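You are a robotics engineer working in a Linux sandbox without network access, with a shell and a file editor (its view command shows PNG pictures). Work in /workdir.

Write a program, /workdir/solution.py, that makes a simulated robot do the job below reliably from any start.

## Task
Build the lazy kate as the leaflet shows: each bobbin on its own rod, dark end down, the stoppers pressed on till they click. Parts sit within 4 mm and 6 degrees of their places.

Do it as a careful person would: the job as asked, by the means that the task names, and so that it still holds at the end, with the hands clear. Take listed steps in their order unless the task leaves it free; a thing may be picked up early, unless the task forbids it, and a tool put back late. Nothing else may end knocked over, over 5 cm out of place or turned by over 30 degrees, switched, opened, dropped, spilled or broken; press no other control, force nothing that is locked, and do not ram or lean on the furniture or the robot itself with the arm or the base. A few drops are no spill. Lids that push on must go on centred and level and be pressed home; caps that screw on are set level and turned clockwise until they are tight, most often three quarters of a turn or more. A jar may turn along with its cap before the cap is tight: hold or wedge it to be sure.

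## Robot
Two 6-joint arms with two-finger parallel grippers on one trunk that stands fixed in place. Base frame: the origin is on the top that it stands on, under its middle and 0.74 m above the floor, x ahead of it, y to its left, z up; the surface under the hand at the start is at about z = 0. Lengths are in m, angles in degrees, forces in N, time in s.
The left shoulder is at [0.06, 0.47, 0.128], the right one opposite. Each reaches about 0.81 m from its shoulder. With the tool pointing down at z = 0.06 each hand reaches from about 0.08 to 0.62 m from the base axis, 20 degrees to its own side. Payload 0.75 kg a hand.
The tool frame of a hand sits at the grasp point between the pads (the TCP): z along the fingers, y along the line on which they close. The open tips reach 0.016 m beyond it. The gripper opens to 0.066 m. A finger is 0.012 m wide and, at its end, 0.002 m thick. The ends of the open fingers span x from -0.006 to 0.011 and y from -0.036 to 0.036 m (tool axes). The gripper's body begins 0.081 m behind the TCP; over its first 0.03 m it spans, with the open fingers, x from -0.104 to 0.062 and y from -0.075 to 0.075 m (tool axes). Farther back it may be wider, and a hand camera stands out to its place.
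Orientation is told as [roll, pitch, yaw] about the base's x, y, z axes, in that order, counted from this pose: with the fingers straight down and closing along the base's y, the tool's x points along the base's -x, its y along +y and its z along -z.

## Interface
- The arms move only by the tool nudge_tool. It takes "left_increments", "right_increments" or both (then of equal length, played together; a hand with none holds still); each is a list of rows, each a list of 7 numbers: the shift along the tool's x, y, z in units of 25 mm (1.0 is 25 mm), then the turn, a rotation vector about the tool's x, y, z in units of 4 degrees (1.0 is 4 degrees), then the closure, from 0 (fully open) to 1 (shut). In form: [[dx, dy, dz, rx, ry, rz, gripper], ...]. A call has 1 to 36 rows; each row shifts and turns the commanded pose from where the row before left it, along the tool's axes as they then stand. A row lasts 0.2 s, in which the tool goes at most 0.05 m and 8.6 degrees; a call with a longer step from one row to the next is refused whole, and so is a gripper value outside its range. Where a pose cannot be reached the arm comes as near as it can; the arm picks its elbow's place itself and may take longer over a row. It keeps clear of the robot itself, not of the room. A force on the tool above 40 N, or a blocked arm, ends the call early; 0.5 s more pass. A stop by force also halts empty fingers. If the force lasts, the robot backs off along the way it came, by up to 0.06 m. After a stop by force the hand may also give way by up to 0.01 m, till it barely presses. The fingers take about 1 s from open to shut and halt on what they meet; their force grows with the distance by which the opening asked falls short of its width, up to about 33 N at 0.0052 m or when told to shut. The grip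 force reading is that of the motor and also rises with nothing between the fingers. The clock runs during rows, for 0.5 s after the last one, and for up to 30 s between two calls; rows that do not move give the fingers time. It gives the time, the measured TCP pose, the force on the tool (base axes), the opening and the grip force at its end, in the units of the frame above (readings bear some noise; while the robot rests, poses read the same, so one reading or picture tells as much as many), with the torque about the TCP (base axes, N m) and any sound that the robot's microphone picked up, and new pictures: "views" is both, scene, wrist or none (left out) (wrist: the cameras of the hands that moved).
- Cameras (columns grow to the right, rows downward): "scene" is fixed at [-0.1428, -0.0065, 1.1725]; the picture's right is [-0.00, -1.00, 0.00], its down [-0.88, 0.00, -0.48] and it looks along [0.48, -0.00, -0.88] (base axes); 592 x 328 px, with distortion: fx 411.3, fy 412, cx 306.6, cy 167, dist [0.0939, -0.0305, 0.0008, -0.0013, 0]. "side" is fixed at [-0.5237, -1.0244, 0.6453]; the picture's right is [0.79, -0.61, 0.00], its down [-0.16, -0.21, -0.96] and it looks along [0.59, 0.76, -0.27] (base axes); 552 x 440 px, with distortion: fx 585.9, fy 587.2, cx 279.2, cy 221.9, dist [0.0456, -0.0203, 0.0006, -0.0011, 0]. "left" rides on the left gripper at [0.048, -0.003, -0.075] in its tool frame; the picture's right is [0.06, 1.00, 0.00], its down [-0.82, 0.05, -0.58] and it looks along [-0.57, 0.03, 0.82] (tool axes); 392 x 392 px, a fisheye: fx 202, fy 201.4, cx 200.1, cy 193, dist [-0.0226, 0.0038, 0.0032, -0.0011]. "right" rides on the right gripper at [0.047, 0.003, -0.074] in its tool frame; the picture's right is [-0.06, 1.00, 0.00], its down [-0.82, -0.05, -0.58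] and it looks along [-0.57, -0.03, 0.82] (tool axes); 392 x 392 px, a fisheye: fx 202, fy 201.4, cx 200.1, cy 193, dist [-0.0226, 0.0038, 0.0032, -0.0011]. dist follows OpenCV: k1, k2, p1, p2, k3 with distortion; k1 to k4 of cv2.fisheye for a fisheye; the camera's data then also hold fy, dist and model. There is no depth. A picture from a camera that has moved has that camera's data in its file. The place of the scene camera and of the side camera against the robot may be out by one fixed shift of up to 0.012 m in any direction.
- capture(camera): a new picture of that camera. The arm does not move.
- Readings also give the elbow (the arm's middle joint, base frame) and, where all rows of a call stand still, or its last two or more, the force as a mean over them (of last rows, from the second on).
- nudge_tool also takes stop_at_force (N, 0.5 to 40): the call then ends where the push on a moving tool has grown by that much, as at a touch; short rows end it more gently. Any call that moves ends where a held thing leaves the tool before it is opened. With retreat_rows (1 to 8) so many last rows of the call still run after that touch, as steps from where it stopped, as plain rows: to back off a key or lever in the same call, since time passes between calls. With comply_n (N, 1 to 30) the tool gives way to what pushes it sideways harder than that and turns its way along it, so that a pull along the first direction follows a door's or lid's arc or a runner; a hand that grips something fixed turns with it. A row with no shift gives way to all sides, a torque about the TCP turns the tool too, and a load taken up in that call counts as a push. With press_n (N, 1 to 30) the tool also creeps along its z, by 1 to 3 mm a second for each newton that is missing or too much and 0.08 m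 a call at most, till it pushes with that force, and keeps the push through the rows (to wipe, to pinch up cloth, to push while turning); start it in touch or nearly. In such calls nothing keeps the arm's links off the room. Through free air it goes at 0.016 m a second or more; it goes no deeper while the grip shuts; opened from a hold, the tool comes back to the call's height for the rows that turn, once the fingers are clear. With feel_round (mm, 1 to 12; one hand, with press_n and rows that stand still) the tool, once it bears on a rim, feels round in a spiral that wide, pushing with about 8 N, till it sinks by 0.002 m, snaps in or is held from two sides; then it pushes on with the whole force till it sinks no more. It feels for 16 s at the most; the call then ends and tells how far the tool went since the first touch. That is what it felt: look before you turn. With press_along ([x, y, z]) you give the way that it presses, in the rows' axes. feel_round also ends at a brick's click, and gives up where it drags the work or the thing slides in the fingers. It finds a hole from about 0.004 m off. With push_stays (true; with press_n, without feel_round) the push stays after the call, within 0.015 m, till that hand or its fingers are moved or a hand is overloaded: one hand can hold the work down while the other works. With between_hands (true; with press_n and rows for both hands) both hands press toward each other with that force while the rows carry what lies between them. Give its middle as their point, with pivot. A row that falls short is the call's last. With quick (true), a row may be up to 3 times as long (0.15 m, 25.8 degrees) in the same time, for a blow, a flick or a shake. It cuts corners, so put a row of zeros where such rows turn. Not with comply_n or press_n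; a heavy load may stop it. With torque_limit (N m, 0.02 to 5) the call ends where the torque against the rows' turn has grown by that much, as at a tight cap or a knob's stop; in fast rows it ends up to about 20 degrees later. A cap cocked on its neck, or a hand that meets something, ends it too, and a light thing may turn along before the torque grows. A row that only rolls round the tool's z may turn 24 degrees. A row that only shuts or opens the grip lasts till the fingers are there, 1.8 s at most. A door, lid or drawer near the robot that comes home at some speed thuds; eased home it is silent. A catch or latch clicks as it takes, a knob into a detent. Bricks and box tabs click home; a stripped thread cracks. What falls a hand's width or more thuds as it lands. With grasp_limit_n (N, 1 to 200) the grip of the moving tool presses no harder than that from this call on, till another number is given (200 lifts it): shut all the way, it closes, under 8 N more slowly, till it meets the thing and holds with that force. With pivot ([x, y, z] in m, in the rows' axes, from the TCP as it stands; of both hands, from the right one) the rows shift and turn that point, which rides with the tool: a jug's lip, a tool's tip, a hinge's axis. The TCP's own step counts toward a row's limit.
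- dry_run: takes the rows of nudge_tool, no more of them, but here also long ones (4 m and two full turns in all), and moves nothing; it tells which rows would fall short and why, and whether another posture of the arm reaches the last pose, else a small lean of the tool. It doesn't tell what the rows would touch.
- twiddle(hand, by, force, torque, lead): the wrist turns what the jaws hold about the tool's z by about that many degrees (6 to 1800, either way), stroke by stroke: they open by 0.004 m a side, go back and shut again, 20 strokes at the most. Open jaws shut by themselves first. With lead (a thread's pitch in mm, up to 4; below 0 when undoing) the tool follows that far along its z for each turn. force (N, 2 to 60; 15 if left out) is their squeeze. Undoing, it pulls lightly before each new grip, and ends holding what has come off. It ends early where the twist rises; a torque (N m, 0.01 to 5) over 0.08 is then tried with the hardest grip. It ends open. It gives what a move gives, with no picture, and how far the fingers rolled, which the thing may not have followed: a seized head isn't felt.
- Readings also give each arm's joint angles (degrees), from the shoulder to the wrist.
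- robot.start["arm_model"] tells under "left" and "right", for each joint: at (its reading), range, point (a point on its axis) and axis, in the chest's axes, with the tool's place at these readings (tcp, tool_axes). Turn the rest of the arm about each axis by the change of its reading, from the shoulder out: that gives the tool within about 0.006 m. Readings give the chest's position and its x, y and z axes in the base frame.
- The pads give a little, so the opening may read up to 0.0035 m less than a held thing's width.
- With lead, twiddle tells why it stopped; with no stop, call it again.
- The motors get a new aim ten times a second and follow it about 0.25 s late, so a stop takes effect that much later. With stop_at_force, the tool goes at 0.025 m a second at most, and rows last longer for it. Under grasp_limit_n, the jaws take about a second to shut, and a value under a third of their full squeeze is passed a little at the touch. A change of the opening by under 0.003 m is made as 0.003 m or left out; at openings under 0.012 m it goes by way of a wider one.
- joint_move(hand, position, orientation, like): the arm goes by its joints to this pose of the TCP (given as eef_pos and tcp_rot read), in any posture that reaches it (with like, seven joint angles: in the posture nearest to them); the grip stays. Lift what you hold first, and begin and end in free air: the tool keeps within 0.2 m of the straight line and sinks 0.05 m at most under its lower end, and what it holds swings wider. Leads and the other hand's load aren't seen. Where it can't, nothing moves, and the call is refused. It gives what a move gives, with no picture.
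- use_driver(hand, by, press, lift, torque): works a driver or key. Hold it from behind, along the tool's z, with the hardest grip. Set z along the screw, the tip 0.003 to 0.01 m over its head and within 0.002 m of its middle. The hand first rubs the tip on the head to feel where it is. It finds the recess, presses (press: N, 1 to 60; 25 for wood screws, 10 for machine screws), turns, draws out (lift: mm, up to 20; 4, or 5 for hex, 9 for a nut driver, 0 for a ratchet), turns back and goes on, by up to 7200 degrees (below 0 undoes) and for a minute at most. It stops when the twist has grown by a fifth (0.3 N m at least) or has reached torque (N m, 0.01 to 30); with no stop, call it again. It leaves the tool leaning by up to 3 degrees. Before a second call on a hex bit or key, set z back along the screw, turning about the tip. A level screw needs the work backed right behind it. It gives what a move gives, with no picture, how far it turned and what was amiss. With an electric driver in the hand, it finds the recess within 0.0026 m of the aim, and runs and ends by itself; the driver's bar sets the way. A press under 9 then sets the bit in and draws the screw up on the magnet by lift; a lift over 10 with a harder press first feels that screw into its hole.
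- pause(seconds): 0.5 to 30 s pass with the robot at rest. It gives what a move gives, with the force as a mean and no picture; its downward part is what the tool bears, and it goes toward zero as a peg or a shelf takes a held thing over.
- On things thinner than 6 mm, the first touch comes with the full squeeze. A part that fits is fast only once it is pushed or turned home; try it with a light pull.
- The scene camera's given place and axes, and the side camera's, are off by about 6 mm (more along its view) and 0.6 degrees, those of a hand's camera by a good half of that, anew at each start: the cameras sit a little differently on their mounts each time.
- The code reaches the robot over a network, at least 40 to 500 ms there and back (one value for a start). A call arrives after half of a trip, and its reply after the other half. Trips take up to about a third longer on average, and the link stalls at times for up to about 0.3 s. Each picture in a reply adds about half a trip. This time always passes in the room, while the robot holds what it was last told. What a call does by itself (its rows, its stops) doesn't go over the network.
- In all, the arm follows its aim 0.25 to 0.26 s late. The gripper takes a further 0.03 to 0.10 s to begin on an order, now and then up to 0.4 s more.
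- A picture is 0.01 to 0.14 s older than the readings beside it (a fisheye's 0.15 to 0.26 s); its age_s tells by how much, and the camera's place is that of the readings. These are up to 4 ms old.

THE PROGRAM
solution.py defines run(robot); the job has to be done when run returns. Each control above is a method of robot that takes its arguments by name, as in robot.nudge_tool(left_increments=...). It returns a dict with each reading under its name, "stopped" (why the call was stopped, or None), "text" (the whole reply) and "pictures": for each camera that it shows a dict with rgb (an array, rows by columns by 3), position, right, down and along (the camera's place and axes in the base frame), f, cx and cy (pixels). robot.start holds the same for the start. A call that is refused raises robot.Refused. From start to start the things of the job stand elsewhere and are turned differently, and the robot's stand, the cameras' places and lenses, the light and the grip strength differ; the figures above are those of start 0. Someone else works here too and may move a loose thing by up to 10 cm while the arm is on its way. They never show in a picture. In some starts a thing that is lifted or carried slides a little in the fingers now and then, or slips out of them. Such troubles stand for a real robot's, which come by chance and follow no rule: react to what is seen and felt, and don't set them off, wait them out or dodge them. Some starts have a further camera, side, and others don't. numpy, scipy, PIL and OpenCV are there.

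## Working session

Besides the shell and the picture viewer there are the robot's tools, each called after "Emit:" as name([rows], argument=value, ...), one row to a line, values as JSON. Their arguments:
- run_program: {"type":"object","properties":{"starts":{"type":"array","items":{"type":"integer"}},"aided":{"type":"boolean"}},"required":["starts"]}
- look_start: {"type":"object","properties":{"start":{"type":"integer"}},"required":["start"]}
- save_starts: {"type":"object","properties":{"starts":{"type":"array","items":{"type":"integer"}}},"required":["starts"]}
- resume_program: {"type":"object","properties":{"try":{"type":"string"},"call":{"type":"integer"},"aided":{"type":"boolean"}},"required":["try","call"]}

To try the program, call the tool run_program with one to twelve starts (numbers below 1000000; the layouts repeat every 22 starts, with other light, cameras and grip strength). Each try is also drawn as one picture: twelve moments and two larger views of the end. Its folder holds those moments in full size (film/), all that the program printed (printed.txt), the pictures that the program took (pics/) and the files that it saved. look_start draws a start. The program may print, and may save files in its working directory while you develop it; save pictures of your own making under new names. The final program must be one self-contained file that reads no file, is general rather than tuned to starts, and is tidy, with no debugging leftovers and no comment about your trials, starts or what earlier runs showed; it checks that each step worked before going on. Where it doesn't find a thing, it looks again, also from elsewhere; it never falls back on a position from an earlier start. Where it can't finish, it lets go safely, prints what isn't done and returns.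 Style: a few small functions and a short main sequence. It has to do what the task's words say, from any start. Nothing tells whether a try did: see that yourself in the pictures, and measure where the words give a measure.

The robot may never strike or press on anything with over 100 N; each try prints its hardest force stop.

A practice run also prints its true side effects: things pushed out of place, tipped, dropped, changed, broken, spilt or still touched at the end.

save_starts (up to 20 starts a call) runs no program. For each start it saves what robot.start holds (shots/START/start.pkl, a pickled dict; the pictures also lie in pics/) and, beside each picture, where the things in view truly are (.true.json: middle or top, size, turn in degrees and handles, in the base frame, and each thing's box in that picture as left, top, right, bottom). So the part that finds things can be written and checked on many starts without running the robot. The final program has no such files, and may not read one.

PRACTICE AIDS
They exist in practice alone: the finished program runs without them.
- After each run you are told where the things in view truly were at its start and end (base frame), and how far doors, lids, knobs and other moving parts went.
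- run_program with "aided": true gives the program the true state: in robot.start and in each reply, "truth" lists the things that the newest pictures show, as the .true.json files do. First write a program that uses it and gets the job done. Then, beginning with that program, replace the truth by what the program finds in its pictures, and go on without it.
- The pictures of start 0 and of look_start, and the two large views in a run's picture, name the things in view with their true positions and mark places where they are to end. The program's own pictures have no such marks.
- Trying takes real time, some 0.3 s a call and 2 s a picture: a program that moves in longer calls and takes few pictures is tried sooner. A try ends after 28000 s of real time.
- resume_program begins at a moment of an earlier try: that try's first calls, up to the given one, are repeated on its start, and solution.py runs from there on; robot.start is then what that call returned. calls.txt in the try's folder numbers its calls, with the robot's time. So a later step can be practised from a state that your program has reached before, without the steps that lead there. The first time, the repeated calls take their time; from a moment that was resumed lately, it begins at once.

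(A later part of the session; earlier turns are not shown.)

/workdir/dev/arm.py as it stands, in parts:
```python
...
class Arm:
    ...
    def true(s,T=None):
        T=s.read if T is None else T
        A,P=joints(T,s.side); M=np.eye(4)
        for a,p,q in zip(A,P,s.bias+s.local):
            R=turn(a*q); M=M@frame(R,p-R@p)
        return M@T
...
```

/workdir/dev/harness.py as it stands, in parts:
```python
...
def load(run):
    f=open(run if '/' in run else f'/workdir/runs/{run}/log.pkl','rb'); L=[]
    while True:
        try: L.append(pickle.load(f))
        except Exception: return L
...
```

```bash
cd /workdir; cat src/10_geometry.py src/20_shapes.py src/30_vision.py
```

```text
"""Build the lazy kate in the leaflet's order: rods, felt pads, bobbins, stoppers.

Outline models of the parts are fitted to the pictures. That tells where the parts are and, by
the board, where the soft arms truly are. One hand works while the other watches from the side.
Shapes are given in mm, everything else is in m, rad and N unless it says otherwise.
"""
import itertools

import cv2
import numpy as np
from numpy.linalg import inv, norm
from scipy import ndimage
from scipy.spatial.transform import Rotation

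MM, DEG = 1e-3, np.pi / 180
X, Y, UP = np.eye(3)
RANDOM = np.random.default_rng(0)


class Trouble(Exception):
    """A step did not work."""


# ---------------------------------------------------------------- geometry

def unit(v):
    return v / np.maximum(norm(v, axis=-1, keepdims=True), 1e-12)


def frame(position=(0, 0, 0), axes=np.eye(3)):
    pose = np.zeros(np.broadcast_shapes(np.shape(position)[:-1], np.shape(axes)[:-2]) + (4, 4))
    pose[..., :3, :3], pose[..., :3, 3], pose[..., 3, 3] = axes, position, 1
    return pose


def spin(axis, angle):
    return twist(np.multiply.outer(angle, np.r_[0, 0, 0, axis]))


def twist(step):
    """The pose that a shift and a rotation vector lead to."""
    turn = Rotation.from_rotvec(step[..., 3:].reshape(-1, 3)).as_matrix()
    return frame(step[..., :3], turn.reshape(step.shape[:-1] + (3, 3)))


def untwist(pose):
    return np.r_[pose[:3, 3], Rotation.from_matrix(pose[:3, :3]).as_rotvec()]


def apply(pose, points):
    return points @ np.swapaxes(pose[..., :3, :3], -1, -2) + pose[..., None, :3, 3]


def raised(pose, height):
    return frame(np.multiply.outer(height, UP)) @ pose


def heading(vector):
    return np.arctan2(vector[1], vector[0])


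def lean(pose):
    return np.arccos(np.clip(pose[2, 2], -1, 1))


# ---------------------------------------------------------------- shapes

class Shape:
    """Edges to look for in pictures, and solids that block sight and motion."""

    def __init__(self):
        self.edges = np.zeros((0, 6))
        self.skin = np.zeros((0, 4))
        self.solids = []

    def line(self, start, end, count):
        start, way = np.array(start) * MM, np.subtract(end, start) * MM
        points = start + way * (np.arange(count)[:, None] + .5) / count
        self.edges = np.vstack([self.edges, np.c_[points, np.tile(unit(way), (count, 1))]])
        return self

    def ring(self, radius, z, y=0):
        count = int(np.clip(2.2 * radius, 14, 50))
        angle = (np.arange(count) + .5) * 2 * np.pi / count
        out = np.c_[np.cos(angle), np.sin(angle), 0 * angle]
        points = (radius * out + (0, y, z)) * MM
        self.edges = np.vstack([self.edges, np.c_[points, np.cross(UP, out)]])
        return self

    def wall(self, profile, step):
        """A turned surface through these (radius, z) points; its outline depends on the view."""
        for start, end in zip(np.array(profile), np.array(profile[1:])):
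            count = max(1, int(norm(end - start) / step))
            points = start + (end - start) * (np.arange(count)[:, None] + .5) / count
            slope = np.tile(unit(end - start), (count, 1))
            self.skin = np.vstack([self.skin, np.c_[points * MM, slope]])
        return self

    def block(self, x, y, z, step=0):
        low, high = np.array([x, y, z], float).T
        self.solids.append(((low + high) / 2 * MM, (high - low) / 2 * MM, False))
        for corner, axis in itertools.product(itertools.product(x, y, z), range(3)):
            if step and corner[axis] == low[axis]:
                length = high[axis] - low[axis]
                self.line(corner, corner + np.eye(3)[axis] * length, max(1, int(length / step)))
        return self

    def drum(self, radius, bottom, top, x=0, y=0):
        half = np.array([radius, radius, (top - bottom) / 2])
        self.solids.append((np.array([x, y, (top + bottom) / 2]) * MM, half * MM, True))
        return self

    def outline(self, eye):
        """Points and tangents of all edges as seen from the eye."""
        r, z, dr, dz = self.skin.T
        cosine = (dz * r - dr * (z - eye[2])) / (dz * norm(eye[:2]) + 1e-12)
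        seen = np.abs(cosine) < .97
        angle = heading(eye) + np.arccos(cosine[seen]) * [[1], [-1]]
        r, z, dr, dz = self.skin[seen].T
        c, s = np.cos(angle), np.sin(angle)
        rim = np.stack(np.broadcast_arrays(r * c, r * s, z, dr * c, dr * s, dz), -1)
        return np.hsplit(np.vstack([self.edges, rim.reshape(-1, 6)]), 2)

    def hides(self, eye, points):
        hidden, way = np.zeros(len(points), bool), points - eye + 1e-12
        for middle, half, is_round in self.solids:
            start, half = eye - middle, half - .4 * MM
            near, far = np.sort([(-half - start) / way, (half - start) / way], 0)
            near, far = near.max(1), far.min(1)
            if is_round:
                a, b = (way[:, :2] ** 2).sum(1), way[:, :2] @ start[:2]
                root = np.sqrt(np.maximum(b * b - a * (start[:2] @ start[:2] - half[0] ** 2), 0))
                near, far = np.maximum(near, (-b - root) / a), np.minimum(far, (root - b) / a)
            hidden |= (near < np.minimum(far, 1)) & (far > 0)
        return hidden

    def distance(self, points):
        nearest = np.full(points.shape[:-1], np.inf)
        for middle, half, is_round in self.solids:
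            x, y, z = np.moveaxis(np.abs(points - middle), -1, 0)
            out = np.array([np.hypot(x, y) - half[0], z - half[2]] if is_round
                           else [x - half[0], y - half[1], z - half[2]])
            outside = np.sqrt((np.maximum(out, 0) ** 2).sum(0))
            nearest = np.minimum(nearest, outside + np.minimum(out.max(0), 0))
        return nearest


class Body:
    """A shape at a place, which is counted from the body or arm that carries it."""

    def __init__(self, shape, place, carrier=None):
        self.shape, self.place, self.carrier = shape, place, carrier

    def pose(self):
        return self.carrier.pose() @ self.place if self.carrier else self.place

    def put(self, pose, carrier=None):
        self.place, self.carrier = inv(carrier.pose()) @ pose if carrier else pose, carrier

    def shift(self, step):
        self.place = self.place @ twist(step)


def finger_edges(width):
    shape = Shape()
    for side, (start, end, count) in itertools.product((-1, 1), [
            ((-.8, 0, 15.8), (8.9, 0, 15.8), 6), ((-.8, 0, 15.8), (-24.6, 6.5, -50), 24),
            ((8.9, 2.4, 15.8), (18, 22.3, -30), 20), ((7.9, 4.5, -28), (11, 6.2, -44), 8),
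            ((11.2, 7.5, -55.6), (19.2, 7.5, -55.6), 6)]):
        shape.line(*[(x, side * (width / 2 + y), z) for x, y, z in (start, end)], count)
    return shape


HOLES = (85, 0, -85)
BOARD = Shape().block((-115, 115), (-335, 335), (0, 9), 8).block((23, 57), (167, 313), (9, 31), 6)
BASE = Shape().block((-45, 45), (-130, 130), (9, 39), 5).ring(5.9, 39, 85).ring(5.9, 39).ring(5.9, 39, -85)
ROD = (Shape().ring(5.2, 1).ring(5.9, 19.5).ring(2.6, 150).wall([(5.7, 2), (5.7, 19)], 2)
       .wall([(3.9, 22), (3.9, 148)], 4).drum(5.7, 1, 19.5).drum(4, 20, 149))
PAD = Shape().ring(20, 0).ring(20, 8).ring(4.6, 8).wall([(20, 0), (20, 8)], 3).drum(20, 0, 8)
BOBBIN = (Shape().ring(27.8, .5).ring(28, 13).ring(27.6, 94.5).ring(28, 100).ring(4.5, 100)
          .wall([(21, 15), (22.7, 25), (23.4, 54), (22.8, 80), (21.3, 93)], 3)
          .drum(28, 0, 13).drum(21, 13, 95).drum(22.8, 25, 80).drum(28, 94.5, 100))
STOPPER = (Shape().ring(10, .3).ring(9.5, 25).wall([(10, 0), (12.2, 6), (12.6, 13), (12.3, 19), (9.5, 25)], 2)
           .drum(9.5, 0, 25).drum(12.2, 5.5, 19.5))


# ---------------------------------------------------------------- fitting shapes to pictures

def sample(image, pixels, mode=cv2.INTER_LINEAR):
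    flat = np.asarray(pixels, np.float32).reshape(-1, 2)
    table = np.resize(flat, (len(flat) // 1000 + 1, 1000, 2))
    values = cv2.remap(image, table, None, mode).reshape((-1,) + image.shape[2:])
    return values[:len(flat)].reshape(pixels.shape[:-1] + image.shape[2:])


class Camera(Body):
    """One picture with its lens and its place."""

    def __init__(self, picture):
        axes = Rotation.from_matrix(np.transpose([picture[k] for k in ("right", "down", "along")]))
        super().__init__(None, frame(picture["position"], axes.as_matrix()))
        self.focal = np.array([picture["f"], picture.get("fy", picture["f"])])
        self.middle = np.array([picture["cx"], picture["cy"]])
        self.dist = np.array(picture.get("dist", np.zeros(5)), float)
        self.fisheye = picture.get("model") == "fisheye"
        self.rgb = np.asarray(picture["rgb"], np.float32) / 255
        self.lab = cv2.GaussianBlur(cv2.cvtColor(self.rgb, cv2.COLOR_RGB2Lab), (0, 0), .6)
        rows, columns = np.indices(self.rgb.shape[:2])
        self.clear = np.pad(np.ones_like(rows[4:, 4:], np.uint8), 2)
        if self.fisheye:
            self.clear[np.hypot(columns - self.middle[0], rows - self.middle[1]) > 208] = 0

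    def mask_robot(self):
        black = (self.lab[..., 0] < 27) & (norm(self.lab[..., 1:], axis=2) < 6)
        brush = np.ones((7, 7))
        self.clear[cv2.dilate(cv2.morphologyEx(black.astype(np.uint8), cv2.MORPH_OPEN, brush), brush) > 0] = 0
        return self

    def pixels(self, points):
        """Where points that are given in the camera's own frame show."""
        k = self.dist
        if self.fisheye:
            radius = norm(points[..., :2], axis=-1, keepdims=True) + 1e-12
            angle = np.arctan2(radius, points[..., 2:])
            bent = angle * np.polyval([*k[3::-1], 1], np.minimum(angle ** 2, 1.7))
            return points[..., :2] / radius * bent * self.focal + self.middle
        flat = points[..., :2] / np.maximum(points[..., 2:], 1e-3)
        square = np.minimum((flat ** 2).sum(-1, keepdims=True), 2)
        bent = flat * (np.polyval([k[4], k[1], k[0], 1], square) + 2 * flat @ k[[3, 2], None])
        return (bent + square * k[[3, 2]]) * self.focal + self.middle

    def sees(self, points, scene):
        """The pixels of points of the room, and which of them are in plain sight."""
        pose = self.pose()
        pixels = self.pixels(apply(inv(pose), points))
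        seen = sample(self.clear, pixels, cv2.INTER_NEAREST) > 0
        for body in scene:
            into = inv(body.pose())
            seen[seen] = ~body.shape.hides((into @ pose)[:3, 3], apply(into, points[seen]))
        return pixels, seen

    def edges_near(self, pixels, normals, reach):
        """Offsets and strengths of the sharpest edges across each of these pixels."""
        offsets = np.arange(-reach - 2, reach + 2.1, .5)
        across = pixels[:, None] + normals[:, None] * offsets[:, None]
        along = normals[:, None, ::-1] * (-1.5, 1.5)
        a, b, c = (sample(self.lab, across + k * along) * np.float32([1, 1.3, 1.3]) for k in (-1, 0, 1))
        slope = norm(ndimage.gaussian_filter1d(a + b + c, 1.2, axis=1, order=1), axis=2) * 2 / 3
        left, middle, right = slope[:, :-2], slope[:, 1:-1], slope[:, 2:]
        at = offsets[1:-1] + .25 * (left - right) / np.minimum(left - 2 * middle + right, -1e-6)
        sharp = np.maximum(slope - norm(c - a, axis=2) / 3, 0) * sample(self.clear, across, cv2.INTER_NEAREST)
        sharp = sharp[:, 1:-1] * ((middle > left) & (middle >= right))
        best = np.argsort(-sharp, 1)[:, :max(3, int(reach * .6))]
        sharp = np.take_along_axis(sharp, best, 1) ** 2
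        return np.take_along_axis(at, best, 1), sharp / (sharp + 2.5 ** 2)


class Freedom:
    """How a body or an arm may differ from what is believed, and how far a fit has moved it."""

    def __init__(self, thing, spread):
        spread = np.asarray(spread, float)
        self.thing, self.spread = thing, spread if spread.ndim == 2 else np.diag(spread)[:, spread > 0]
        self.taken = np.zeros(self.spread.shape[1])
        self.doubt = np.eye(len(self.taken))

    def take(self, step):
        self.taken += step
        self.thing.shift(self.spread @ step)


def loose(body, across, along, tilt, turn=0):
    """Freedom in mm and degrees across and along the body's own z."""
    return Freedom(body, [across * MM, across * MM, along * MM, tilt * DEG, tilt * DEG, turn * DEG])


def motions(bodies, freedoms):
    """How each body moves in the room for a unit of each freedom."""
    back, columns = inv([body.pose() for body in bodies]), []
    for freedom in freedoms:
        for step in np.eye(len(freedom.taken)) * 1e-3:
            freedom.take(step)
            moved = np.array([body.pose() for body in bodies]) @ back * 1e3
            freedom.take(-step)
            columns.append(moved[:, [0, 1, 2, 2, 0, 1], [3, 3, 3, 1, 2, 0]])
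    return dict(zip(bodies, np.stack(columns, -1)))


def evidence(camera, bodies, scene, moves, reach):
    """For each model edge in sight: the picture's edges near it, and how the freedoms move it."""
    pose, parts = camera.pose(), []
    for body in bodies:
        at = body.pose()
        points, tangents = body.shape.outline((inv(at) @ pose)[:3, 3])
        parts.append((apply(at, points), tangents @ at[:3, :3].T, np.tile(moves[body], (len(points), 1, 1))))
    points, tangents, move = (np.concatenate(column) for column in zip(*parts))
    pixels, seen = camera.sees(points, scene)
    points, pixels, move = points[seen], pixels[seen], move[seen] - moves[camera]
    slopes = (camera.pixels(apply(inv(pose), points[:, None] + 1e-5 * np.eye(3))) - pixels[:, None]) * 1e5
    normals = unit(np.einsum("nk,nkp->np", tangents[seen], slopes))[:, ::-1] * (1, -1)
    pull = np.einsum("nkp,np->nk", slopes, normals)
    return (*camera.edges_near(pixels, normals, reach), np.einsum("nk,nkf->nf", np.c_[pull, np.cross(points, pull)], move))


def fit(cameras, bodies, scene, freedoms, reaches=(12, 3, 2), guesses=40):
    """Use the freedoms to lay the bodies' edges on the pictures' edges, within so many pixels.

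    Returns how many edge points are in sight and what share of them lies on an edge.
    """
    cuts = np.cumsum([0] + [len(freedom.taken) for freedom in freedoms])
    for reach in reaches:
        moves = motions([*cameras, *bodies], freedoms)
        found = [evidence(camera, bodies, scene, moves, reach) for camera in cameras]
        at, strength, effect = (np.vstack(column) for column in zip(*found))
        if not len(at):
            return 0, 0
        taken = np.concatenate([freedom.taken for freedom in freedoms])
        steps = np.vstack([0 * taken, RANDOM.normal(size=(guesses, len(taken)))])
        for blur in np.geomspace(max(reach / 4, .8), .6, 10 if guesses else 5):
            miss = at - (steps @ effect.T)[..., None]
            vote = strength * np.exp(-.5 * (miss / blur) ** 2)
            total = vote.sum(2) + .15
            trust = .3 / total / blur ** 2
            stiffness = (effect.T * (vote.sum(2) * trust)[:, None]) @ effect + np.eye(len(taken))
            push = ((vote * miss).sum(2) * trust) @ effect - taken - steps
            steps = steps + np.linalg.solve(stiffness, push[..., None])[..., 0]
            score = .3 * np.log(total).sum(1) - .5 * ((taken + steps) ** 2).sum(1)
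            best = np.argsort(-score)[:max(1, len(steps) * 3 // 4)]
            steps = steps[best]
        doubt, guesses = inv(stiffness[best[0]]), 0
        for freedom, a, b in zip(freedoms, cuts, cuts[1:]):
            freedom.take(steps[0, a:b])
            freedom.doubt = doubt[a:b, a:b]
    return len(at), (strength * (np.abs(miss[best[0]]) < 1)).max(1).mean()
```

```bash
cd /workdir; cat src/40_arm.py dev/harness.py dev/exp.py; cat build.py; cat solution.py
```

```text
# ---------------------------------------------------------------- arms

UPPER, FORE, HAND, OPEN = .3059, .3, .2, .066
FLANGE = np.array([[0., 0, 1], [0, 1, 0], [-1, 0, 0]])
DOWN = np.diag([-1., 1, -1])
LIMITS = np.array([[-170, -175, 22, -165, 12, -168], [170, -14, 150, 165, 120, 168]]) * DEG
FRICTION = np.array([.15, .6, .33, .15, .15, .15]) * DEG
SAG = np.array([0, -.85, -.43, 0, -.1, 0]) * DEG
STIFFNESS = np.array([110, 250, 280, 80, 85, 30])
OFFSET = np.array([2, 1.5, 1.5, 4, 2.5, 2.5]) * DEG
PLAY = np.array([.4, .3, .4, .7, .7, .7]) * DEG


def eased(count):
    share = np.arange(1, count + 1) / count
    return share * share * (3 - 2 * share)


class Arm:
    """An arm whose joints are off by a lasting offset and some play, and lag behind their aims."""

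    def __init__(self, robot, hand):
        self.robot, self.hand, self.closure, self.load = robot, hand, 0., None
        self.shoulder = np.add(robot.start["chest position"], robot.start["arm_model"][hand]["point"][1])
        self.side = np.sign(self.shoulder[1])
        self.error, self.spread = np.zeros(12), np.diag(np.r_[OFFSET, PLAY] ** 2)
        self.motors = None
        self.note(robot.start)
        self.mount = self.find_mount(Camera(robot.start["pictures"][hand]))
        self.take_aim()

    def find_mount(self, camera):
        """Where the camera sits on the hand, by the fingers in its picture."""
        camera.place = inv(self.forward(self.motors)) @ camera.place
        fingers = Body(finger_edges(self.width / MM), frame())
        fit([camera], [fingers], [], [loose(camera, 3, 5, .3, .3)], (26, 6, 2, 2))
        return camera.place

    def links(self, joints):
        """The poses of the six links, each at its own joint, and of the tool."""
        c, s = np.cos(joints), np.sin(joints)
        pose, poses = frame(self.shoulder), []
        for i, (a, b, length) in enumerate([(0, 1, 0), (2, 0, 0), (2, 0, UPPER), (1, 2, FORE), (2, 0, 0), (1, 2, 0)]):
            step = frame(np.broadcast_to(X * length, joints.shape[:-1] + (3,)))
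            step[..., a, a] = step[..., b, b] = c[..., i]
            step[..., b, a], step[..., a, b] = s[..., i], -s[..., i]
            pose = pose @ step
            poses.append(pose)
        return poses + [pose @ frame(X * HAND, FLANGE)]

    def forward(self, joints):
        return self.links(joints)[-1]

    def inverse(self, pose):
        wrist = pose[..., :3, 3] - HAND * pose[..., :3, 2] - self.shoulder
        far, waist = norm(wrist, axis=-1), np.arctan2(wrist[..., 1], wrist[..., 0])
        elbow = np.arccos(np.clip((far ** 2 - UPPER ** 2 - FORE ** 2) / (2 * UPPER * FORE), -1, 1))
        pitch = -np.arcsin(wrist[..., 2] / far) - np.arctan2(FORE * np.sin(elbow), UPPER + FORE * np.cos(elbow))
        rest = (spin(Y, -pitch - elbow) @ spin(UP, -waist) @ pose)[..., :3, :3] @ FLANGE.T
        return np.stack([waist, pitch, elbow, np.arctan2(rest[..., 1, 0], -rest[..., 2, 0]),
                         np.arccos(np.clip(rest[..., 0, 0], -1, 1)), np.arctan2(rest[..., 0, 1], rest[..., 0, 2])], -1)

    def joints(self):
        return self.motors + self.error[:6] + self.error[6:]

    def pose(self):
        key = self.joints().tobytes()
        if getattr(self, "known", [None])[0] != key:
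            self.known = key, self.forward(self.joints())
        return self.known[1]

    def shift(self, step):
        self.error = self.error + step

    def note(self, reply):
        """Take in the readings. What was learnt about the play fades as the joints turn."""
        axes = Rotation.from_euler("xyz", reply[self.hand + "_tcp_rot"], degrees=True).as_matrix()
        motors = self.inverse(frame(reply[self.hand + "_eef_pos"], axes @ DOWN))
        if self.motors is not None:
            kept = np.exp(-np.abs(motors - self.motors) / (3 * DEG))
            fade = np.r_[np.ones(6), kept]
            self.error = self.error * fade
            self.spread = self.spread * np.outer(fade, fade) + np.diag(
                np.r_[(1 - kept) * (.08 * DEG) ** 2, (1 - kept ** 2) * PLAY ** 2 + (.03 * DEG) ** 2])
        self.reply, self.motors, self.width = reply, motors, reply[self.hand + "_grip_width"]
        self.force = np.array(reply[self.hand + "_wrist_force"])

    def take_aim(self):
        """Make the commanded pose known: command the pose that holds the arm where it is."""
        self.lag, self.trend = SAG, np.zeros(6)
        self.aim = self.forward(self.motors + SAG)
        angles = Rotation.from_matrix(self.aim[:3, :3] @ DOWN).as_euler("xyz", degrees=True)
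        try:
            self.note(self.robot.joint_move(hand=self.hand, position=self.aim[:3, 3].tolist(),
                                            orientation=angles.tolist(), like=self.reply[self.hand + "_joint angles"]))
        except self.robot.Refused:
            pass

    def line(self, start, goal, pace=25 * MM):
        """Joint angles, one set for each row, along a straight line between two poses."""
        way = np.r_[goal[:3, 3] - start[:3, 3], untwist(inv(start) @ goal)[3:]]
        count = int(1.5 * max(norm(way[:3]) / pace, norm(way[3:]) / (4 * DEG))) + 2
        share = eased(count)[:, None]
        return self.inverse(frame(share * way[:3]) @ start @ twist(share * way * [0, 0, 0, 1, 1, 1]))

    def swing(self, start, goal):
        """The same, straight between two sets of joint angles."""
        poses = self.forward(np.linspace(start, goal, 9))
        steps = np.array([untwist(step) for step in inv(poses[:-1]) @ poses[1:]])
        count = int(12 * max(norm(steps[:, :3], axis=1).max() / (30 * MM), norm(steps[:, 3:], axis=1).max() / (5.5 * DEG))) + 2
        return start + eased(count)[:, None] * (goal - start)

    def yielding(self, force, point):
        """How far the joints give when the tool pushes with this force at this point."""
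        links = np.array(self.links(self.joints())[:6])
        axes = links[np.arange(6), :3, [2, 1, 1, 0, 1, 0]]
        return np.cross(axes, point - links[:, :3, 3]) @ force / STIFFNESS

    def follow(self, path, give=None, **options):
        """Go through these joint angles. In touch with something, give is aimed beyond them."""
        here, rows = self.joints(), []
        extra = np.zeros_like(path) + (0 if give is None else give)
        for last, joints, beyond in zip([here, *path], path, extra):
            self.trend = np.clip(self.trend + (joints - last) / (.1 * DEG), -1, 1)
            error = self.error[:6] + self.error[6:] * np.exp(-np.abs(joints - here) / (3 * DEG))
            aim = self.forward(joints - error + self.lag + self.trend * FRICTION + beyond)
            step = untwist(inv(self.aim) @ aim)
            parts = int(max(norm(step[:3]) / (48 * MM), norm(step[3:]) / (8.3 * DEG))) + 1
            rows += [[*(step[:3] / (25 * MM * parts)).tolist(), *(step[3:] / (4 * DEG * parts)).tolist(), self.closure]] * parts
            self.aim = self.aim @ np.linalg.matrix_power(twist(step / parts), parts)
        self.send(rows, **options)

    def send(self, rows, **options):
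        self.heard = ""
        for first in range(0, len(rows), 36):
            self.note(self.robot.nudge_tool(**{self.hand + "_increments": rows[first:first + 36]}, **options))
            self.heard += self.reply["text"]
            if self.reply["stopped"]:
                reason = self.reply["stopped"]
                self.take_aim()
                raise Trouble(f"the {self.hand} arm was stopped: {reason}")

    def move(self, goal, pace=25 * MM, give=None):
        self.follow(self.line(self.pose(), goal, pace), give)

    def run_up(self, goal):
        """A way to back off upward from the goal in which every joint turns."""
        way = self.inverse(raised(goal, 15 * MM)) - self.inverse(goal)
        return np.where(way < 0, -1, 1) * np.maximum(np.abs(way), 1.2 * DEG)

    def descend(self, goal, run_up):
        """Come down on the goal with each joint turning the same way as ever, which is repeatable."""
        start, above = raised(self.pose(), 8 * MM), raised(goal, 12 * MM)
        turning = self.inverse(above) + run_up
        self.follow(np.vstack([self.line(self.pose(), start), self.swing(self.inverse(start), turning), [turning],
                               np.linspace(turning, self.inverse(above), 5), self.line(above, goal, 4 * MM)]))

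    def grip(self, width, **options):
        self.closure = float(np.clip(1 - width / OPEN, 0, 1))
        self.send([[0] * 6 + [self.closure]], **options)

    def camera(self):
        self.send([[0] * 6 + [self.closure]], views="wrist")
        camera = Camera(self.reply["pictures"][self.hand]).mask_robot()
        camera.place, camera.carrier = self.mount, self
        return camera
"""logging proxy, replay and drawing for development"""
import sys,pickle,re,time,os; sys.path[:0]=['/workdir','/workdir/dev']
import numpy as np,cv2
np.set_printoptions(precision=1,suppress=True,linewidth=200)
def pack(r):
    r=dict(r)
    if r.get('pictures'): r['pictures']={k:{**p,'rgb':cv2.imencode('.png',np.asarray(p['rgb']),[cv2.IMWRITE_PNG_COMPRESSION,1])[1]} for k,p in r['pictures'].items()}
    return r
def unpack(r):
    r=dict(r)
    if r.get('pictures'): r['pictures']={k:{**p,'rgb':cv2.imdecode(p['rgb'],1)} for k,p in r['pictures'].items()}
    return r
def load(run):
    f=open(run if '/' in run else f'/workdir/runs/{run}/log.pkl','rb'); L=[]
    while True:
        try: L.append(pickle.load(f))
        except Exception: return L
class End(BaseException): pass
class Refused(Exception): pass
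class Proxy:
    """logs to log.pkl; the first `upto` calls come from the log of run `past`"""
    def __init__(s,robot=None,past=None,upto=10**9):
        s.robot=robot; s.n=0; s.past=load(past)[:upto+1] if past else []; s.Refused=robot.Refused if robot else Refused
        s.start=unpack(s.past[0][2]) if past else robot.start; s.truth=s.start.get('truth',[]); s.time=0
        s.f=open('log.pkl','wb') if robot else None; s.write('start',{},s.start); s.on_live=None
    def write(s,*e):
        if s.f: pickle.dump((e[0],e[1],pack(e[2]) if isinstance(e[2],dict) else e[2]),s.f); s.f.flush()
    def __getattr__(s,name):
        def call(**k):
            s.n+=1
            if s.n<len(s.past):
                nm,k0,r=s.past[s.n]
                if nm!=name or set(k0)!=set(k): print('REPLAY DIVERGES at',s.n,nm,list(k0),name,list(k)); raise End()
                k=k0; r=unpack(r) if isinstance(r,dict) else r
            elif not s.robot: raise End()
            else:
                try: r=getattr(s.robot,name)(**k)
                except s.robot.Refused as e: r=str(e)
            s.write(name,k,r)
            if isinstance(r,str): print('REFUSED',name,r[:200]); raise s.Refused(r)
            if r.get('truth'): s.truth=r['truth']
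            s.time=r.get('time',s.time); return r
        return call
def said(text): return [l for l in text.split('\n') if l and not re.match(r'(left|right)_|time|chest|(left|right) joints',l)]
def near(truth,name,p):
    L=[t for t in truth if name in t['name']]; return min(L,key=lambda t:np.linalg.norm(np.array(t['centre'])-p)) if L else None
def brief(t): return t and (t['centre'],t['tilt'],t['foot_top_z'])
def tile(ims,n):
    H=max(i.shape[0] for i in ims);W=max(i.shape[1] for i in ims)
    ims=[cv2.copyMakeBorder(np.ascontiguousarray(i),0,H-i.shape[0],0,W-i.shape[1],0) for i in ims]
    while len(ims)%n: ims.append(ims[0]*0)
    return np.vstack([np.hstack(ims[i:i+n]) for i in range(0,len(ims),n)])
def show(cam,bodies,scene,s=2,text='',col=(0,0,255),extra=()):
    import kate as K
    im=cv2.resize((255*cam.rgb[...,::-1]**.8).astype(np.uint8),None,fx=s,fy=s,interpolation=cv2.INTER_CUBIC)
    items=[]
    for b in bodies:
        P=K.apply(b.pose(),b.shape.outline((K.inv(b.pose())@cam.pose())[:3,3])[0]); u,ok=cam.sees(P,scene); items.append((u[ok],col))
    for P,c in extra: items.append((cam.pixels(K.apply(K.inv(cam.pose()),P)),c))
    for U,c in items:
        for u in U:
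            if np.all(np.abs(u)<2000): cv2.circle(im,tuple(int(round(x*16)) for x in (u+0.5)*s-0.5),int(6*s),c,-1,cv2.LINE_AA,4)
    cv2.putText(im,text,(3,14),0,.5,(0,255,255),1); return im
from harness import *
from kate import *
def grasp(p,az,tilt): return frame(p)@spin(UP,az*DEG)@spin(Y,-tilt*DEG)@frame(axes=DOWN)
def setup(robot):
    yb=min(t['centre'][1] for t in robot.start['truth'] if 'pad' in t['name'])-.17
    board=Body(BOARD,frame([.325,yb,0])); base=Body(BASE,frame(),board)
    rods=[Body(ROD,frame([.04,y,.013]),board) for y in (.185,.24,.295)]; pads=[Body(PAD,frame([-.05,y,.017]),board) for y in (.17,.238,.306)]
    return yb,board,base,rods,pads
def look(arms,S,parts=(),free=()):
    cams=[a.camera() for a in arms]; F=[Freedom(a,np.linalg.cholesky(a.spread)) for a in arms]; marks=[b for b in S if b not in parts and not isinstance(b.carrier,Arm)]
    for c,f in zip(cams,F): r=fit([c],marks,S,[f],(24,5) if np.trace(f.spread@f.spread.T)>(4*DEG)**2 else (12,3))
    if parts: fit(cams,parts,S,free,(10,3))
    r=fit(cams,marks+list(parts),S,F+list(free),(3,2),0)
    for a,f in zip(arms,F): a.spread=f.spread@f.doubt@f.spread.T
    return cams,r
def go(A,*poses):
    q=[A.joints()]+[A.inverse(p) for p in poses]; A.follow(np.vstack([A.swing(a,b) for a,b in zip(q,q[1:])]))
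def held(b): return Freedom(b,b.spread)
def pick(A,S,b,G,w,limit=200,lift=.04):
    A.closure=1-w/OPEN; P=G@frame((0,0,-.05))
    go(A,raised(P,.07),P); look([A],S,[b],[loose(b,1,.3,.3)]); rel=inv(b.pose())@G
    A.move(b.pose()@rel); C=b.pose()@rel
    for i in range(2):
        look([A],S,[b],[loose(b,1,.3,.3)]); e=(b.pose()@rel-A.pose())[:3,3]; print(' pick err',e*1e3)
        if norm(e)<.0015: break
        C=frame(e*.8)@C; A.move(C)
    A.grip(0,grasp_limit_n=limit); b.put(b.pose(),A); print(' width',A.width)
    A.move(raised(A.pose(),lift),.01); print(' lifted',A.force)
def inhand(b,A,k=1):
    R=b.place[:3,:3].T; L=np.zeros((6,5)); L[:3,:3]=R*[2*MM*k,.5*MM,2*MM*k]
    for j,(ax,s) in enumerate([(Y,2*DEG*k),(unit(np.cross(Y,b.place[:3,2])),.7*DEG)]):
        w=R@ax*s; L[3:,3+j]=w; L[:3,3+j]=np.cross(inv(b.place)[:3,3],w)
    return Freedom(b,L)
def aligned(A,b,target):
    """tool pose that puts the held body on target with least turn"""
    P=b.pose(); w=np.cross(P[:3,2],target[:3,2]); return frame(target[:3,3])@twist(np.r_[0,0,0,w])@frame(-P[:3,3])@A.pose()
import glob
open('/workdir/kate.py','w').write(''.join(open(f).read() for f in sorted(glob.glob('/workdir/src/*.py'))))
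import sys; sys.path.insert(0,'/workdir/dev')
from exp import *
def run(robot):
    robot=Proxy(robot); rng=np.random.default_rng(0)
    yb,board,base,rods,pads=setup(robot); S=[board,base]+rods+pads
    L=Arm(robot,'left'); R=Arm(robot,'right')
    go(L,grasp([.22,yb+.2,.25],-25,25)); look([L],S)
    go(R,grasp([.24,yb-.2,.19],60,20)); look([R],S)
    b=rods[0]; pick(L,S,b,grasp(b.pose()[:3,3]+(0,0,.055),-5,45)@frame((-.003,0,-.004)),.03)
    T=base.pose()@frame((0,-.085,.039))
    G=grasp(T[:3,3]+(0,0,.055+.025),-35,45)
    go(L,raised(L.pose(),.1),raised(G,.1),G); look([L,R],S,[b],[inhand(b,L)])
    run_up=L.run_up(G); fix=np.zeros(3)
    def err(): return (inv(T)@b.pose())[:3,3]
    for i in range(3):
        L.descend(frame(fix)@aligned(L,b,raised(T,.008)),run_up); r=look([L,R],S,[b],[inhand(b,L,.5)])[1]
        print('hover',err()*1e3,lean(b.pose())/DEG,r); fix-=(err()-(0,0,.008))*.8
    for i,rad in enumerate([0,2.5,2.5,2,2,2,1.5,1.5,1.5,1.5,1,1,1,1,.5,.5,0]):
        a=rng.uniform(0,6.3); off=np.array([np.cos(a),np.sin(a),0])*rad*MM
        L.descend(frame(fix+off)@aligned(L,b,raised(T,-.005)),run_up); r=look([L,R],S,[b],[inhand(b,L,.5)])[1]
        print('land',off*1e3,err()*1e3,round(lean(b.pose())/DEG,1),L.force,near(robot.truth,'rod',T[:3,3])['foot_top_z'][0],said(L.heard))
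        L.move(raised(L.pose(),.008))
    for i in range(4):
        L.descend(frame(fix)@aligned(L,b,raised(T,-.005)),run_up); look([L,R],S,[b],[inhand(b,L,.5)]); print('land',err()*1e3)
        if err()[2]<-.002: break
        fix-=err()*[.7,.7,0]
    else: return
    for F in (1,1,3,6,10,15,20):
        L.move(raised(L.pose(),-.006 if F<3 else -.002),give=L.yielding(-UP*F,b.pose()[:3,3])); look([L,R],S,[b],[inhand(b,L,.5)])
        print(F,err()*1e3,round(lean(b.pose())/DEG,1),L.force,brief(near(robot.truth,'rod',T[:3,3])),said(L.heard))
    L.move(L.pose()); L.move(raised(L.pose(),.008)); look([L,R],S,[b],[inhand(b,L,.5)]); print('pull',err()*1e3,L.force)
    L.move(raised(L.pose(),-.008)); L.grip(.03); L.move(L.pose()@frame((0,0,-.05))); L.camera(); print(brief(near(robot.truth,'rod',T[:3,3])))
```

View /workdir/start0/pics/000_scene.png

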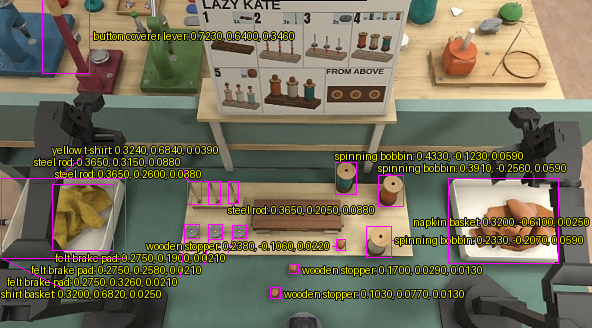

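```bash
cd /workdir; cat tile.py up.py; ls shots/0 shots/0/pics; python3 -c "
import json
for t in json.load(open('shots/5/pics/000_scene.true.json'))[:30] if isinstance(json.load(open('shots/5/pics/000_scene.true.json')),list) else [json.load(open('shots/5/pics/000_scene.true.json'))]: print(t)
" | cut -c1-2500; python3 tile.py v/a.png 1 3 shots/{1,2,3,5,10,12,15,16,20}/pics/000_scene.png
```

```text
import sys,cv2,numpy as np
# tile.py out scale ncols files...
out,s,n=sys.argv[1],float(sys.argv[2]),int(sys.argv[3])
ims=[]
for f in sys.argv[4:]:
    im=cv2.imread(f); im=cv2.resize(im,None,fx=s,fy=s,interpolation=cv2.INTER_CUBIC if s>1 else cv2.INTER_AREA); cv2.putText(im,f.split('/')[-1][:-4],(3,14),0,0.5,(0,255,255),1); ims.append(im)
H=max(i.shape[0] for i in ims);W=max(i.shape[1] for i in ims)
ims=[cv2.copyMakeBorder(i,0,H-i.shape[0],0,W-i.shape[1],0) for i in ims]
while len(ims)%n: ims.append(ims[0]*0)
cv2.imwrite(out,np.vstack([np.hstack(ims[i:i+n]) for i in range(0,len(ims),n)]))
import sys,cv2
# up.py in out scale [x0 y0 x1 y1]
im=cv2.imread(sys.argv[1]); s=float(sys.argv[3])
if len(sys.argv)>4:
    x0,y0,x1,y1=map(int,sys.argv[4:8]); im=im[y0:y1,x0:x1]
cv2.imwrite(sys.argv[2],cv2.resize(im,None,fx=s,fy=s,interpolation=cv2.INTER_CUBIC))
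shots/0:
pics
start.pkl

shots/0/pics:
000_left.json
000_left.png
000_left.true.json
000_right.json
000_right.png
000_right.true.json
000_scene.json
000_scene.png
000_scene.true.json
000_side.json
000_side.png
000_side.true.json
{'time_s': 0.0, 'things': [{'name': 'steel rod', 'centre': [0.365, 0.255, 0.088], 'size': [0.012, 0.012, 0.15], 'yaw': -90.0, 'tilt': 0, 'foot_top_z': [0.013, 0.163], 'box': [218, 148, 230, 161]}, {'name': 'felt brake pad', 'centre': [0.275, 0.24, 0.021], 'size': [0.04, 0.04, 0.008], 'yaw': -90.0, 'tilt': 0, 'foot_top_z': [0.017, 0.025], 'box': [228, 178, 240, 189]}, {'name': 'spinning bobbin', 'centre': [0.401, -0.339, 0.026], 'size': [0.056, 0.056, 0.1], 'yaw': -12.0, 'tilt': 90, 'foot_top_z': [-0.011, 0.062], 'box': [374, 128, 405, 147]}, {'name': 'steel rod', 'centre': [0.365, 0.31, 0.088], 'size': [0.012, 0.012, 0.15], 'yaw': -90.0, 'tilt': 0, 'foot_top_z': [0.013, 0.163], 'box': [201, 148, 215, 161]}, {'name': 'felt brake pad', 'centre': [0.275, 0.308, 0.021], 'size': [0.04, 0.04, 0.008], 'yaw': -90.0, 'tilt': 0, 'foot_top_z': [0.017, 0.025], 'box': [209, 179, 221, 191]}, {'name': 'spinning bobbin', 'centre': [0.288, -0.122, 0.059], 'size': [0.056, 0.056, 0.1], 'yaw': -69.0, 'tilt': 0, 'foot_top_z': [0.009, 0.109], 'box': [326, 158, 344, 180]}, {'name': 'steel rod', 'centre': [0.365, 0.365, 0.088], 'size': [0.012, 0.012, 0.15], 'yaw': -90.0, 'tilt': 0, 'foot_top_z': [0.013, 0.163], 'box': [183, 150, 199, 163]}, {'name': 'felt brake pad', 'centre': [0.275, 0.376, 0.021], 'size': [0.04, 0.04, 0.008], 'yaw': -90.0, 'tilt': 0, 'foot_top_z': [0.017, 0.025], 'box': [189, 181, 202, 192]}, {'name': 'spinning bobbin', 'centre': [0.436, 0.02, 0.059], 'size': [0.056, 0.056, 0.1], 'yaw': -102.0, 'tilt': 0, 'foot_top_z': [0.009, 0.109], 'box': [283, 121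, 299, 144]}, {'name': 'wooden stopper', 'centre': [0.16, 0.15, 0.013], 'size': [0.026, 0.026, 0.026], 'yaw': -19.0, 'tilt': 0, 'foot_top_z': [0.0, 0.026], 'box': [257, 210, 265, 217]}, {'name': 'wooden stopper', 'centre': [0.213, 0.079, 0.022], 'size': [0.026, 0.026, 0.026], 'yaw': -54.0, 'tilt': 0, 'foot_top_z': [0.009, 0.035], 'box': [276, 193, 283, 200]}, {'name': 'wooden stopper', 'centre': [0.152, -0.072, 0.013], 'size': [0.026, 0.026, 0.026], 'yaw': 21.0, 'tilt': 0, 'foot_top_z': [0.0, 0.026], 'box': [320, 207, 327, 215]}, {'name': 'napkin basket', 'centre': [0.32, -0.56, 0.025], 'size': [0.32, 0.24, 0.05], 'yaw': -90.0, 'tilt': 0, 'foot_top_z': [0.0, 0.05], 'box': [403, 120, 503, 191]}, {'name': 'leaflet', 'centre': [0.519, 0.065, 0.473], 'size': [0.42, 0.11, 0.297], 'yaw': -89.0, 'tilt': 0, 'foot_top_z': [0.324, 0.621], 'box': [147, -3, 355, 101]}, {'name': 'yellow t-shirt', 'centre': [0.324, 0.734, 0.039]
```

View /workdir/v/a.png

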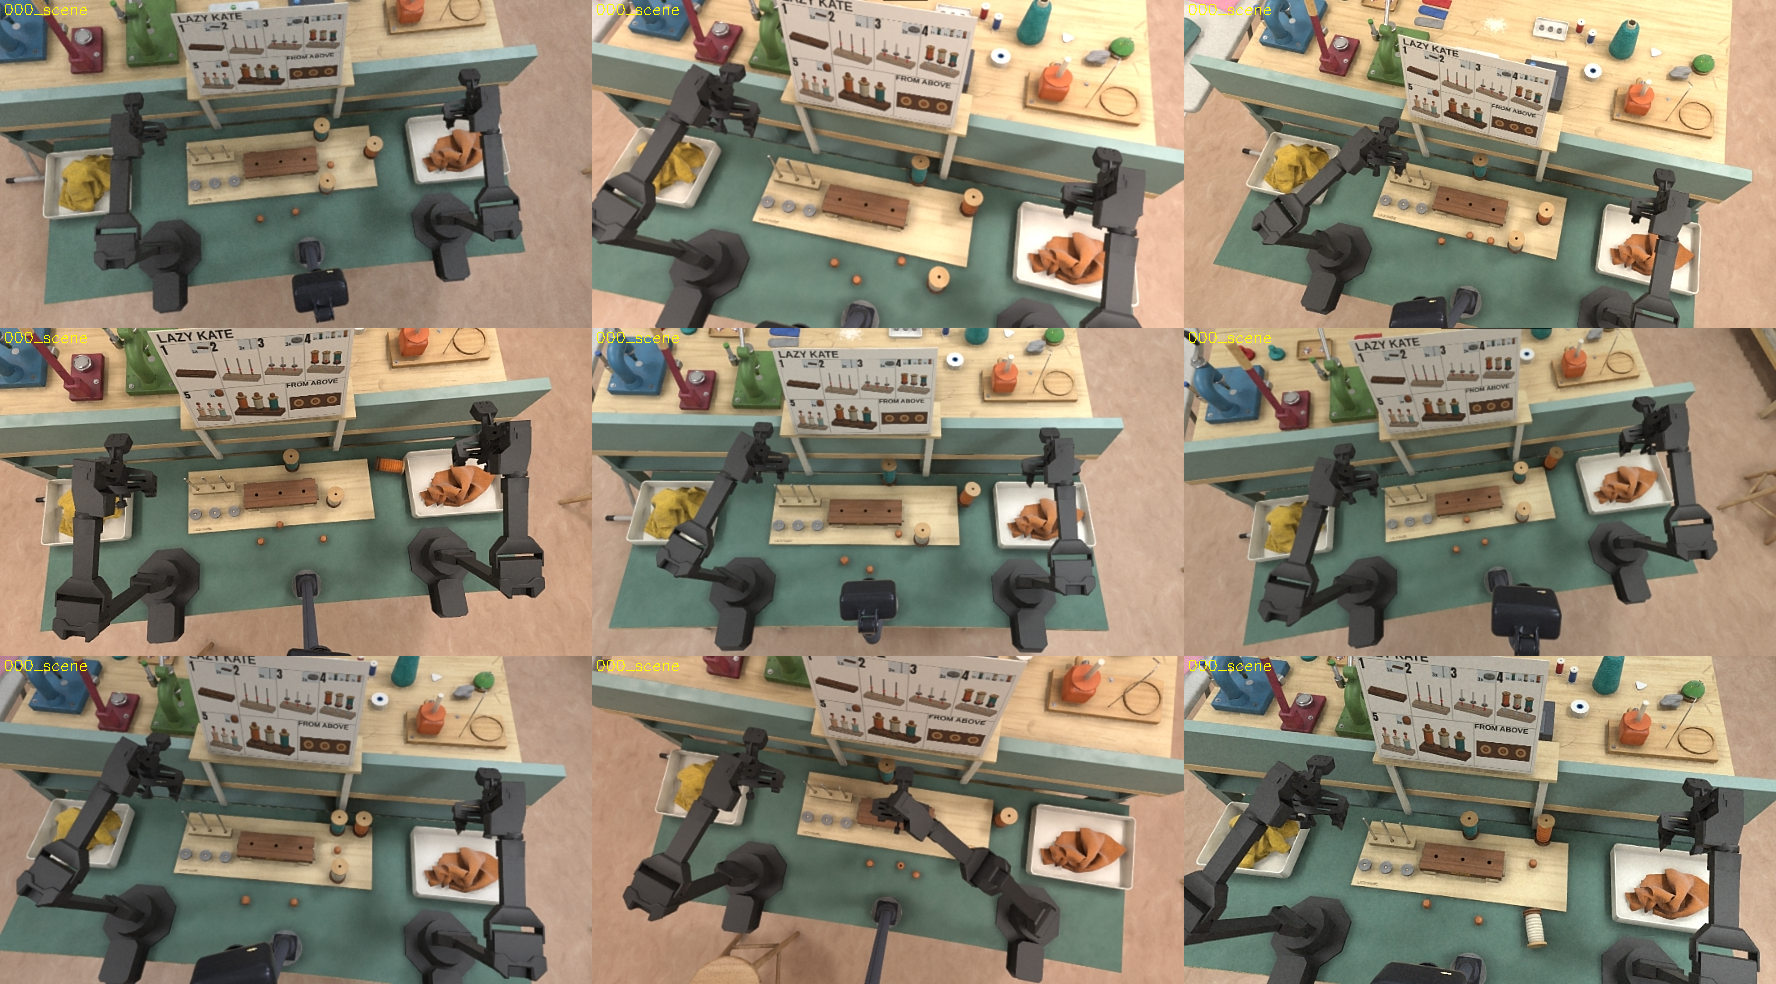

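```bash
cd /workdir; python3 - <<'E'
import json,pickle
for s in range(22):
    T=json.load(open(f'shots/{s}/pics/000_scene.true.json'))['things']
    yb=min(t['centre'][1] for t in T if 'pad' in t['name'])-.17
    st=pickle.load(open(f'shots/{s}/start.pkl','rb'))
    f=lambda n:' '.join('(%d,%d,%d|%d)'%(*[round(1000*v) for v in (t['centre'][0]-.325,t['centre'][1]-yb,t['centre'][2])],t['tilt']) for t in T if n in t['name'])
    print(s,round(yb,2),'B',f('bobbin'),'S',f('stopper'),[round(v,2) for v in st['right_eef_pos']],[round(v,2) for v in st['left_eef_pos']],'side' in st['pictures'])
E
```

```text
0 0.02 B (66,-276,59|0) (-92,-227,59|0) (108,-143,59|0) S (-222,57,13|0) (-87,-126,22|0) (-155,9,13|0) [0.3, -0.47, 0.33] [0.33, 0.46, 0.32] True
1 0.07 B (11,-328,59|0) (-102,-152,59|0) (96,-155,59|0) S (-191,89,13|0) (-179,-35,13|0) (-25,-176,22|0) [0.3, -0.47, 0.32] [0.35, 0.45, 0.26] True
2 0.07 B (67,-316,59|0) (-181,-256,50|0) (144,-141,54|11) S (-188,48,13|0) (-141,-144,13|0) (-222,-30,13|0) [0.3, -0.47, 0.33] [0.34, 0.39, 0.33] True
3 0.07 B (20,-266,59|0) (-101,-187,59|0) (142,0,55|11) S (-147,68,13|0) (-106,-25,22|0) (-108,-101,22|0) [0.3, -0.47, 0.32] [0.29, 0.3, 0.32] True
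4 0.07 B (-4,-328,59|0) (-184,-225,50|0) (86,-201,59|0) S (-163,78,13|0) (-111,-120,22|0) (-190,-138,13|0) [0.3, -0.47, 0.33] [0.32, 0.38, 0.25] True
5 0.07 B (76,-409,26|90) (-37,-192,59|0) (111,-50,59|0) S (-165,80,13|0) (-112,9,22|0) (-173,-142,13|0) [0.3, -0.47, 0.32] [0.28, 0.42, 0.34] True
6 0.02 B (7,-393,50|0) (-92,-197,59|0) (61,-210,59|0) S (-111,85,22|0) (-233,-89,13|0) (-168,-26,13|0) [0.3, -0.47, 0.33] [0.29, 0.3, 0.33] True
7 0.07 B (74,-386,50|0) (-87,-176,59|0) (90,-116,59|0) S (-199,73,13|0) (-79,-113,22|0) (-196,-83,13|0) [0.3, -0.47, 0.33] [0.31, 0.41, 0.31] True
8 0.07 B (45,-323,59|0) (-42,-192,59|0) (100,-73,59|0) S (-95,68,22|0) (-183,18,13|0) (-105,-94,22|0) [0.3, -0.47, 0.33] [0.34, 0.44, 0.25] True
9 0.07 B (49,-302,59|0) (-63,-214,59|0) (144,-76,57|4) S (-157,49,13|0) (-166,-101,13|0) (4,-176,22|0) [0.3, -0.47, 0.33] [0.28, 0.31, 0.32] True
10 0.07 B (58,-369,54|10) (-96,-200,59|0) (146,-82,54|10) S (-174,66,12|94) (-207,-22,13|0) (-80,-119,22|0) [0.3, -0.47, 0.33] [0.31, 0.33, 0.33] True
11 0.07 B (19,-410,50|0) (-207,-231,50|0) (138,-126,55|13) S (-167,71,13|0) (-181,-116,13|0) (-170,-16,13|0) [0.3, -0.47, 0.32] [0.3, 0.36, 0.31] True
12 0.07 B (122,-365,54|11) (-91,-202,59|0) (76,-221,59|0) S (-185,71,13|0) (-173,-42,13|0) (-76,16,22|0) [0.3, -0.47, 0.32] [0.29, 0.38, 0.3] True
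13 0.07 B (32,-325,59|0) (-205,-153,50|0) (126,-212,58|8) S (-238,44,13|0) (-134,-54,13|0) (-199,-43,13|0) [0.3, -0.47, 0.33] [0.29, 0.3, 0.33] True
14 0.07 B (74,-294,59|0) (-43,-175,59|0) (107,-172,59|0) S (-173,48,13|0) (-185,-49,13|0) (-109,-112,22|0) [0.3, -0.47, 0.32] [0.3, 0.46, 0.29] True
15 0.07 B (97,-291,59|0) (-79,-218,59|0) (94,-208,59|0) S (-188,77,13|88) (-182,-80,13|0) (10,-213,22|0) [0.3, -0.47, 0.32] [0.33, 0.35, 0.33] True
16 0.02 B (46,-367,50|0) (-97,-257,59|0) (145,55,54|10) S (-176,63,13|0) (-189,-100,13|0) (-167,-43,13|180) [0.29, 0.0, 0.23] [0.32, 0.39, 0.26] True
17 0.07 B (59,-375,50|0) (-80,-229,59|0) (112,-95,59|0) S (-95,77,22|0) (-169,24,13|0) (-94,-120,22|0) [0.29, 0.0, 0.22] [0.33, 0.4, 0.28] True
18 0.07 B (64,-259,59|0) (-195,-179,50|0) (143,-176,55|11) S (-152,57,13|0) (-76,-38,22|0) (-24,-176,22|0) [0.3, -0.47, 0.33] [0.32, 0.46, 0.35] True
19 0.02 B (80,-281,59|0) (-114,-190,59|0) (93,-81,59|0) S (-78,85,22|0) (-203,-98,13|0) (-228,-1,13|0) [0.3, -0.47, 0.33] [0.28, 0.31, 0.36] True
20 0.07 B (127,-248,58|11) (-181,-242,26|90) (111,-7,59|0) S (-148,87,13|0) (-177,-77,13|0) (22,-223,22|0) [0.3, -0.47, 0.33] [0.26, 0.37, 0.33] True
21 0.07 B (108,-370,50|0) (-100,-177,59|0) (100,-124,59|0) S (-157,56,13|0) (-181,-10,13|0) (-78,-16,22|0) [0.3, -0.47, 0.33] [0.29, 0.34, 0.29] True
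```

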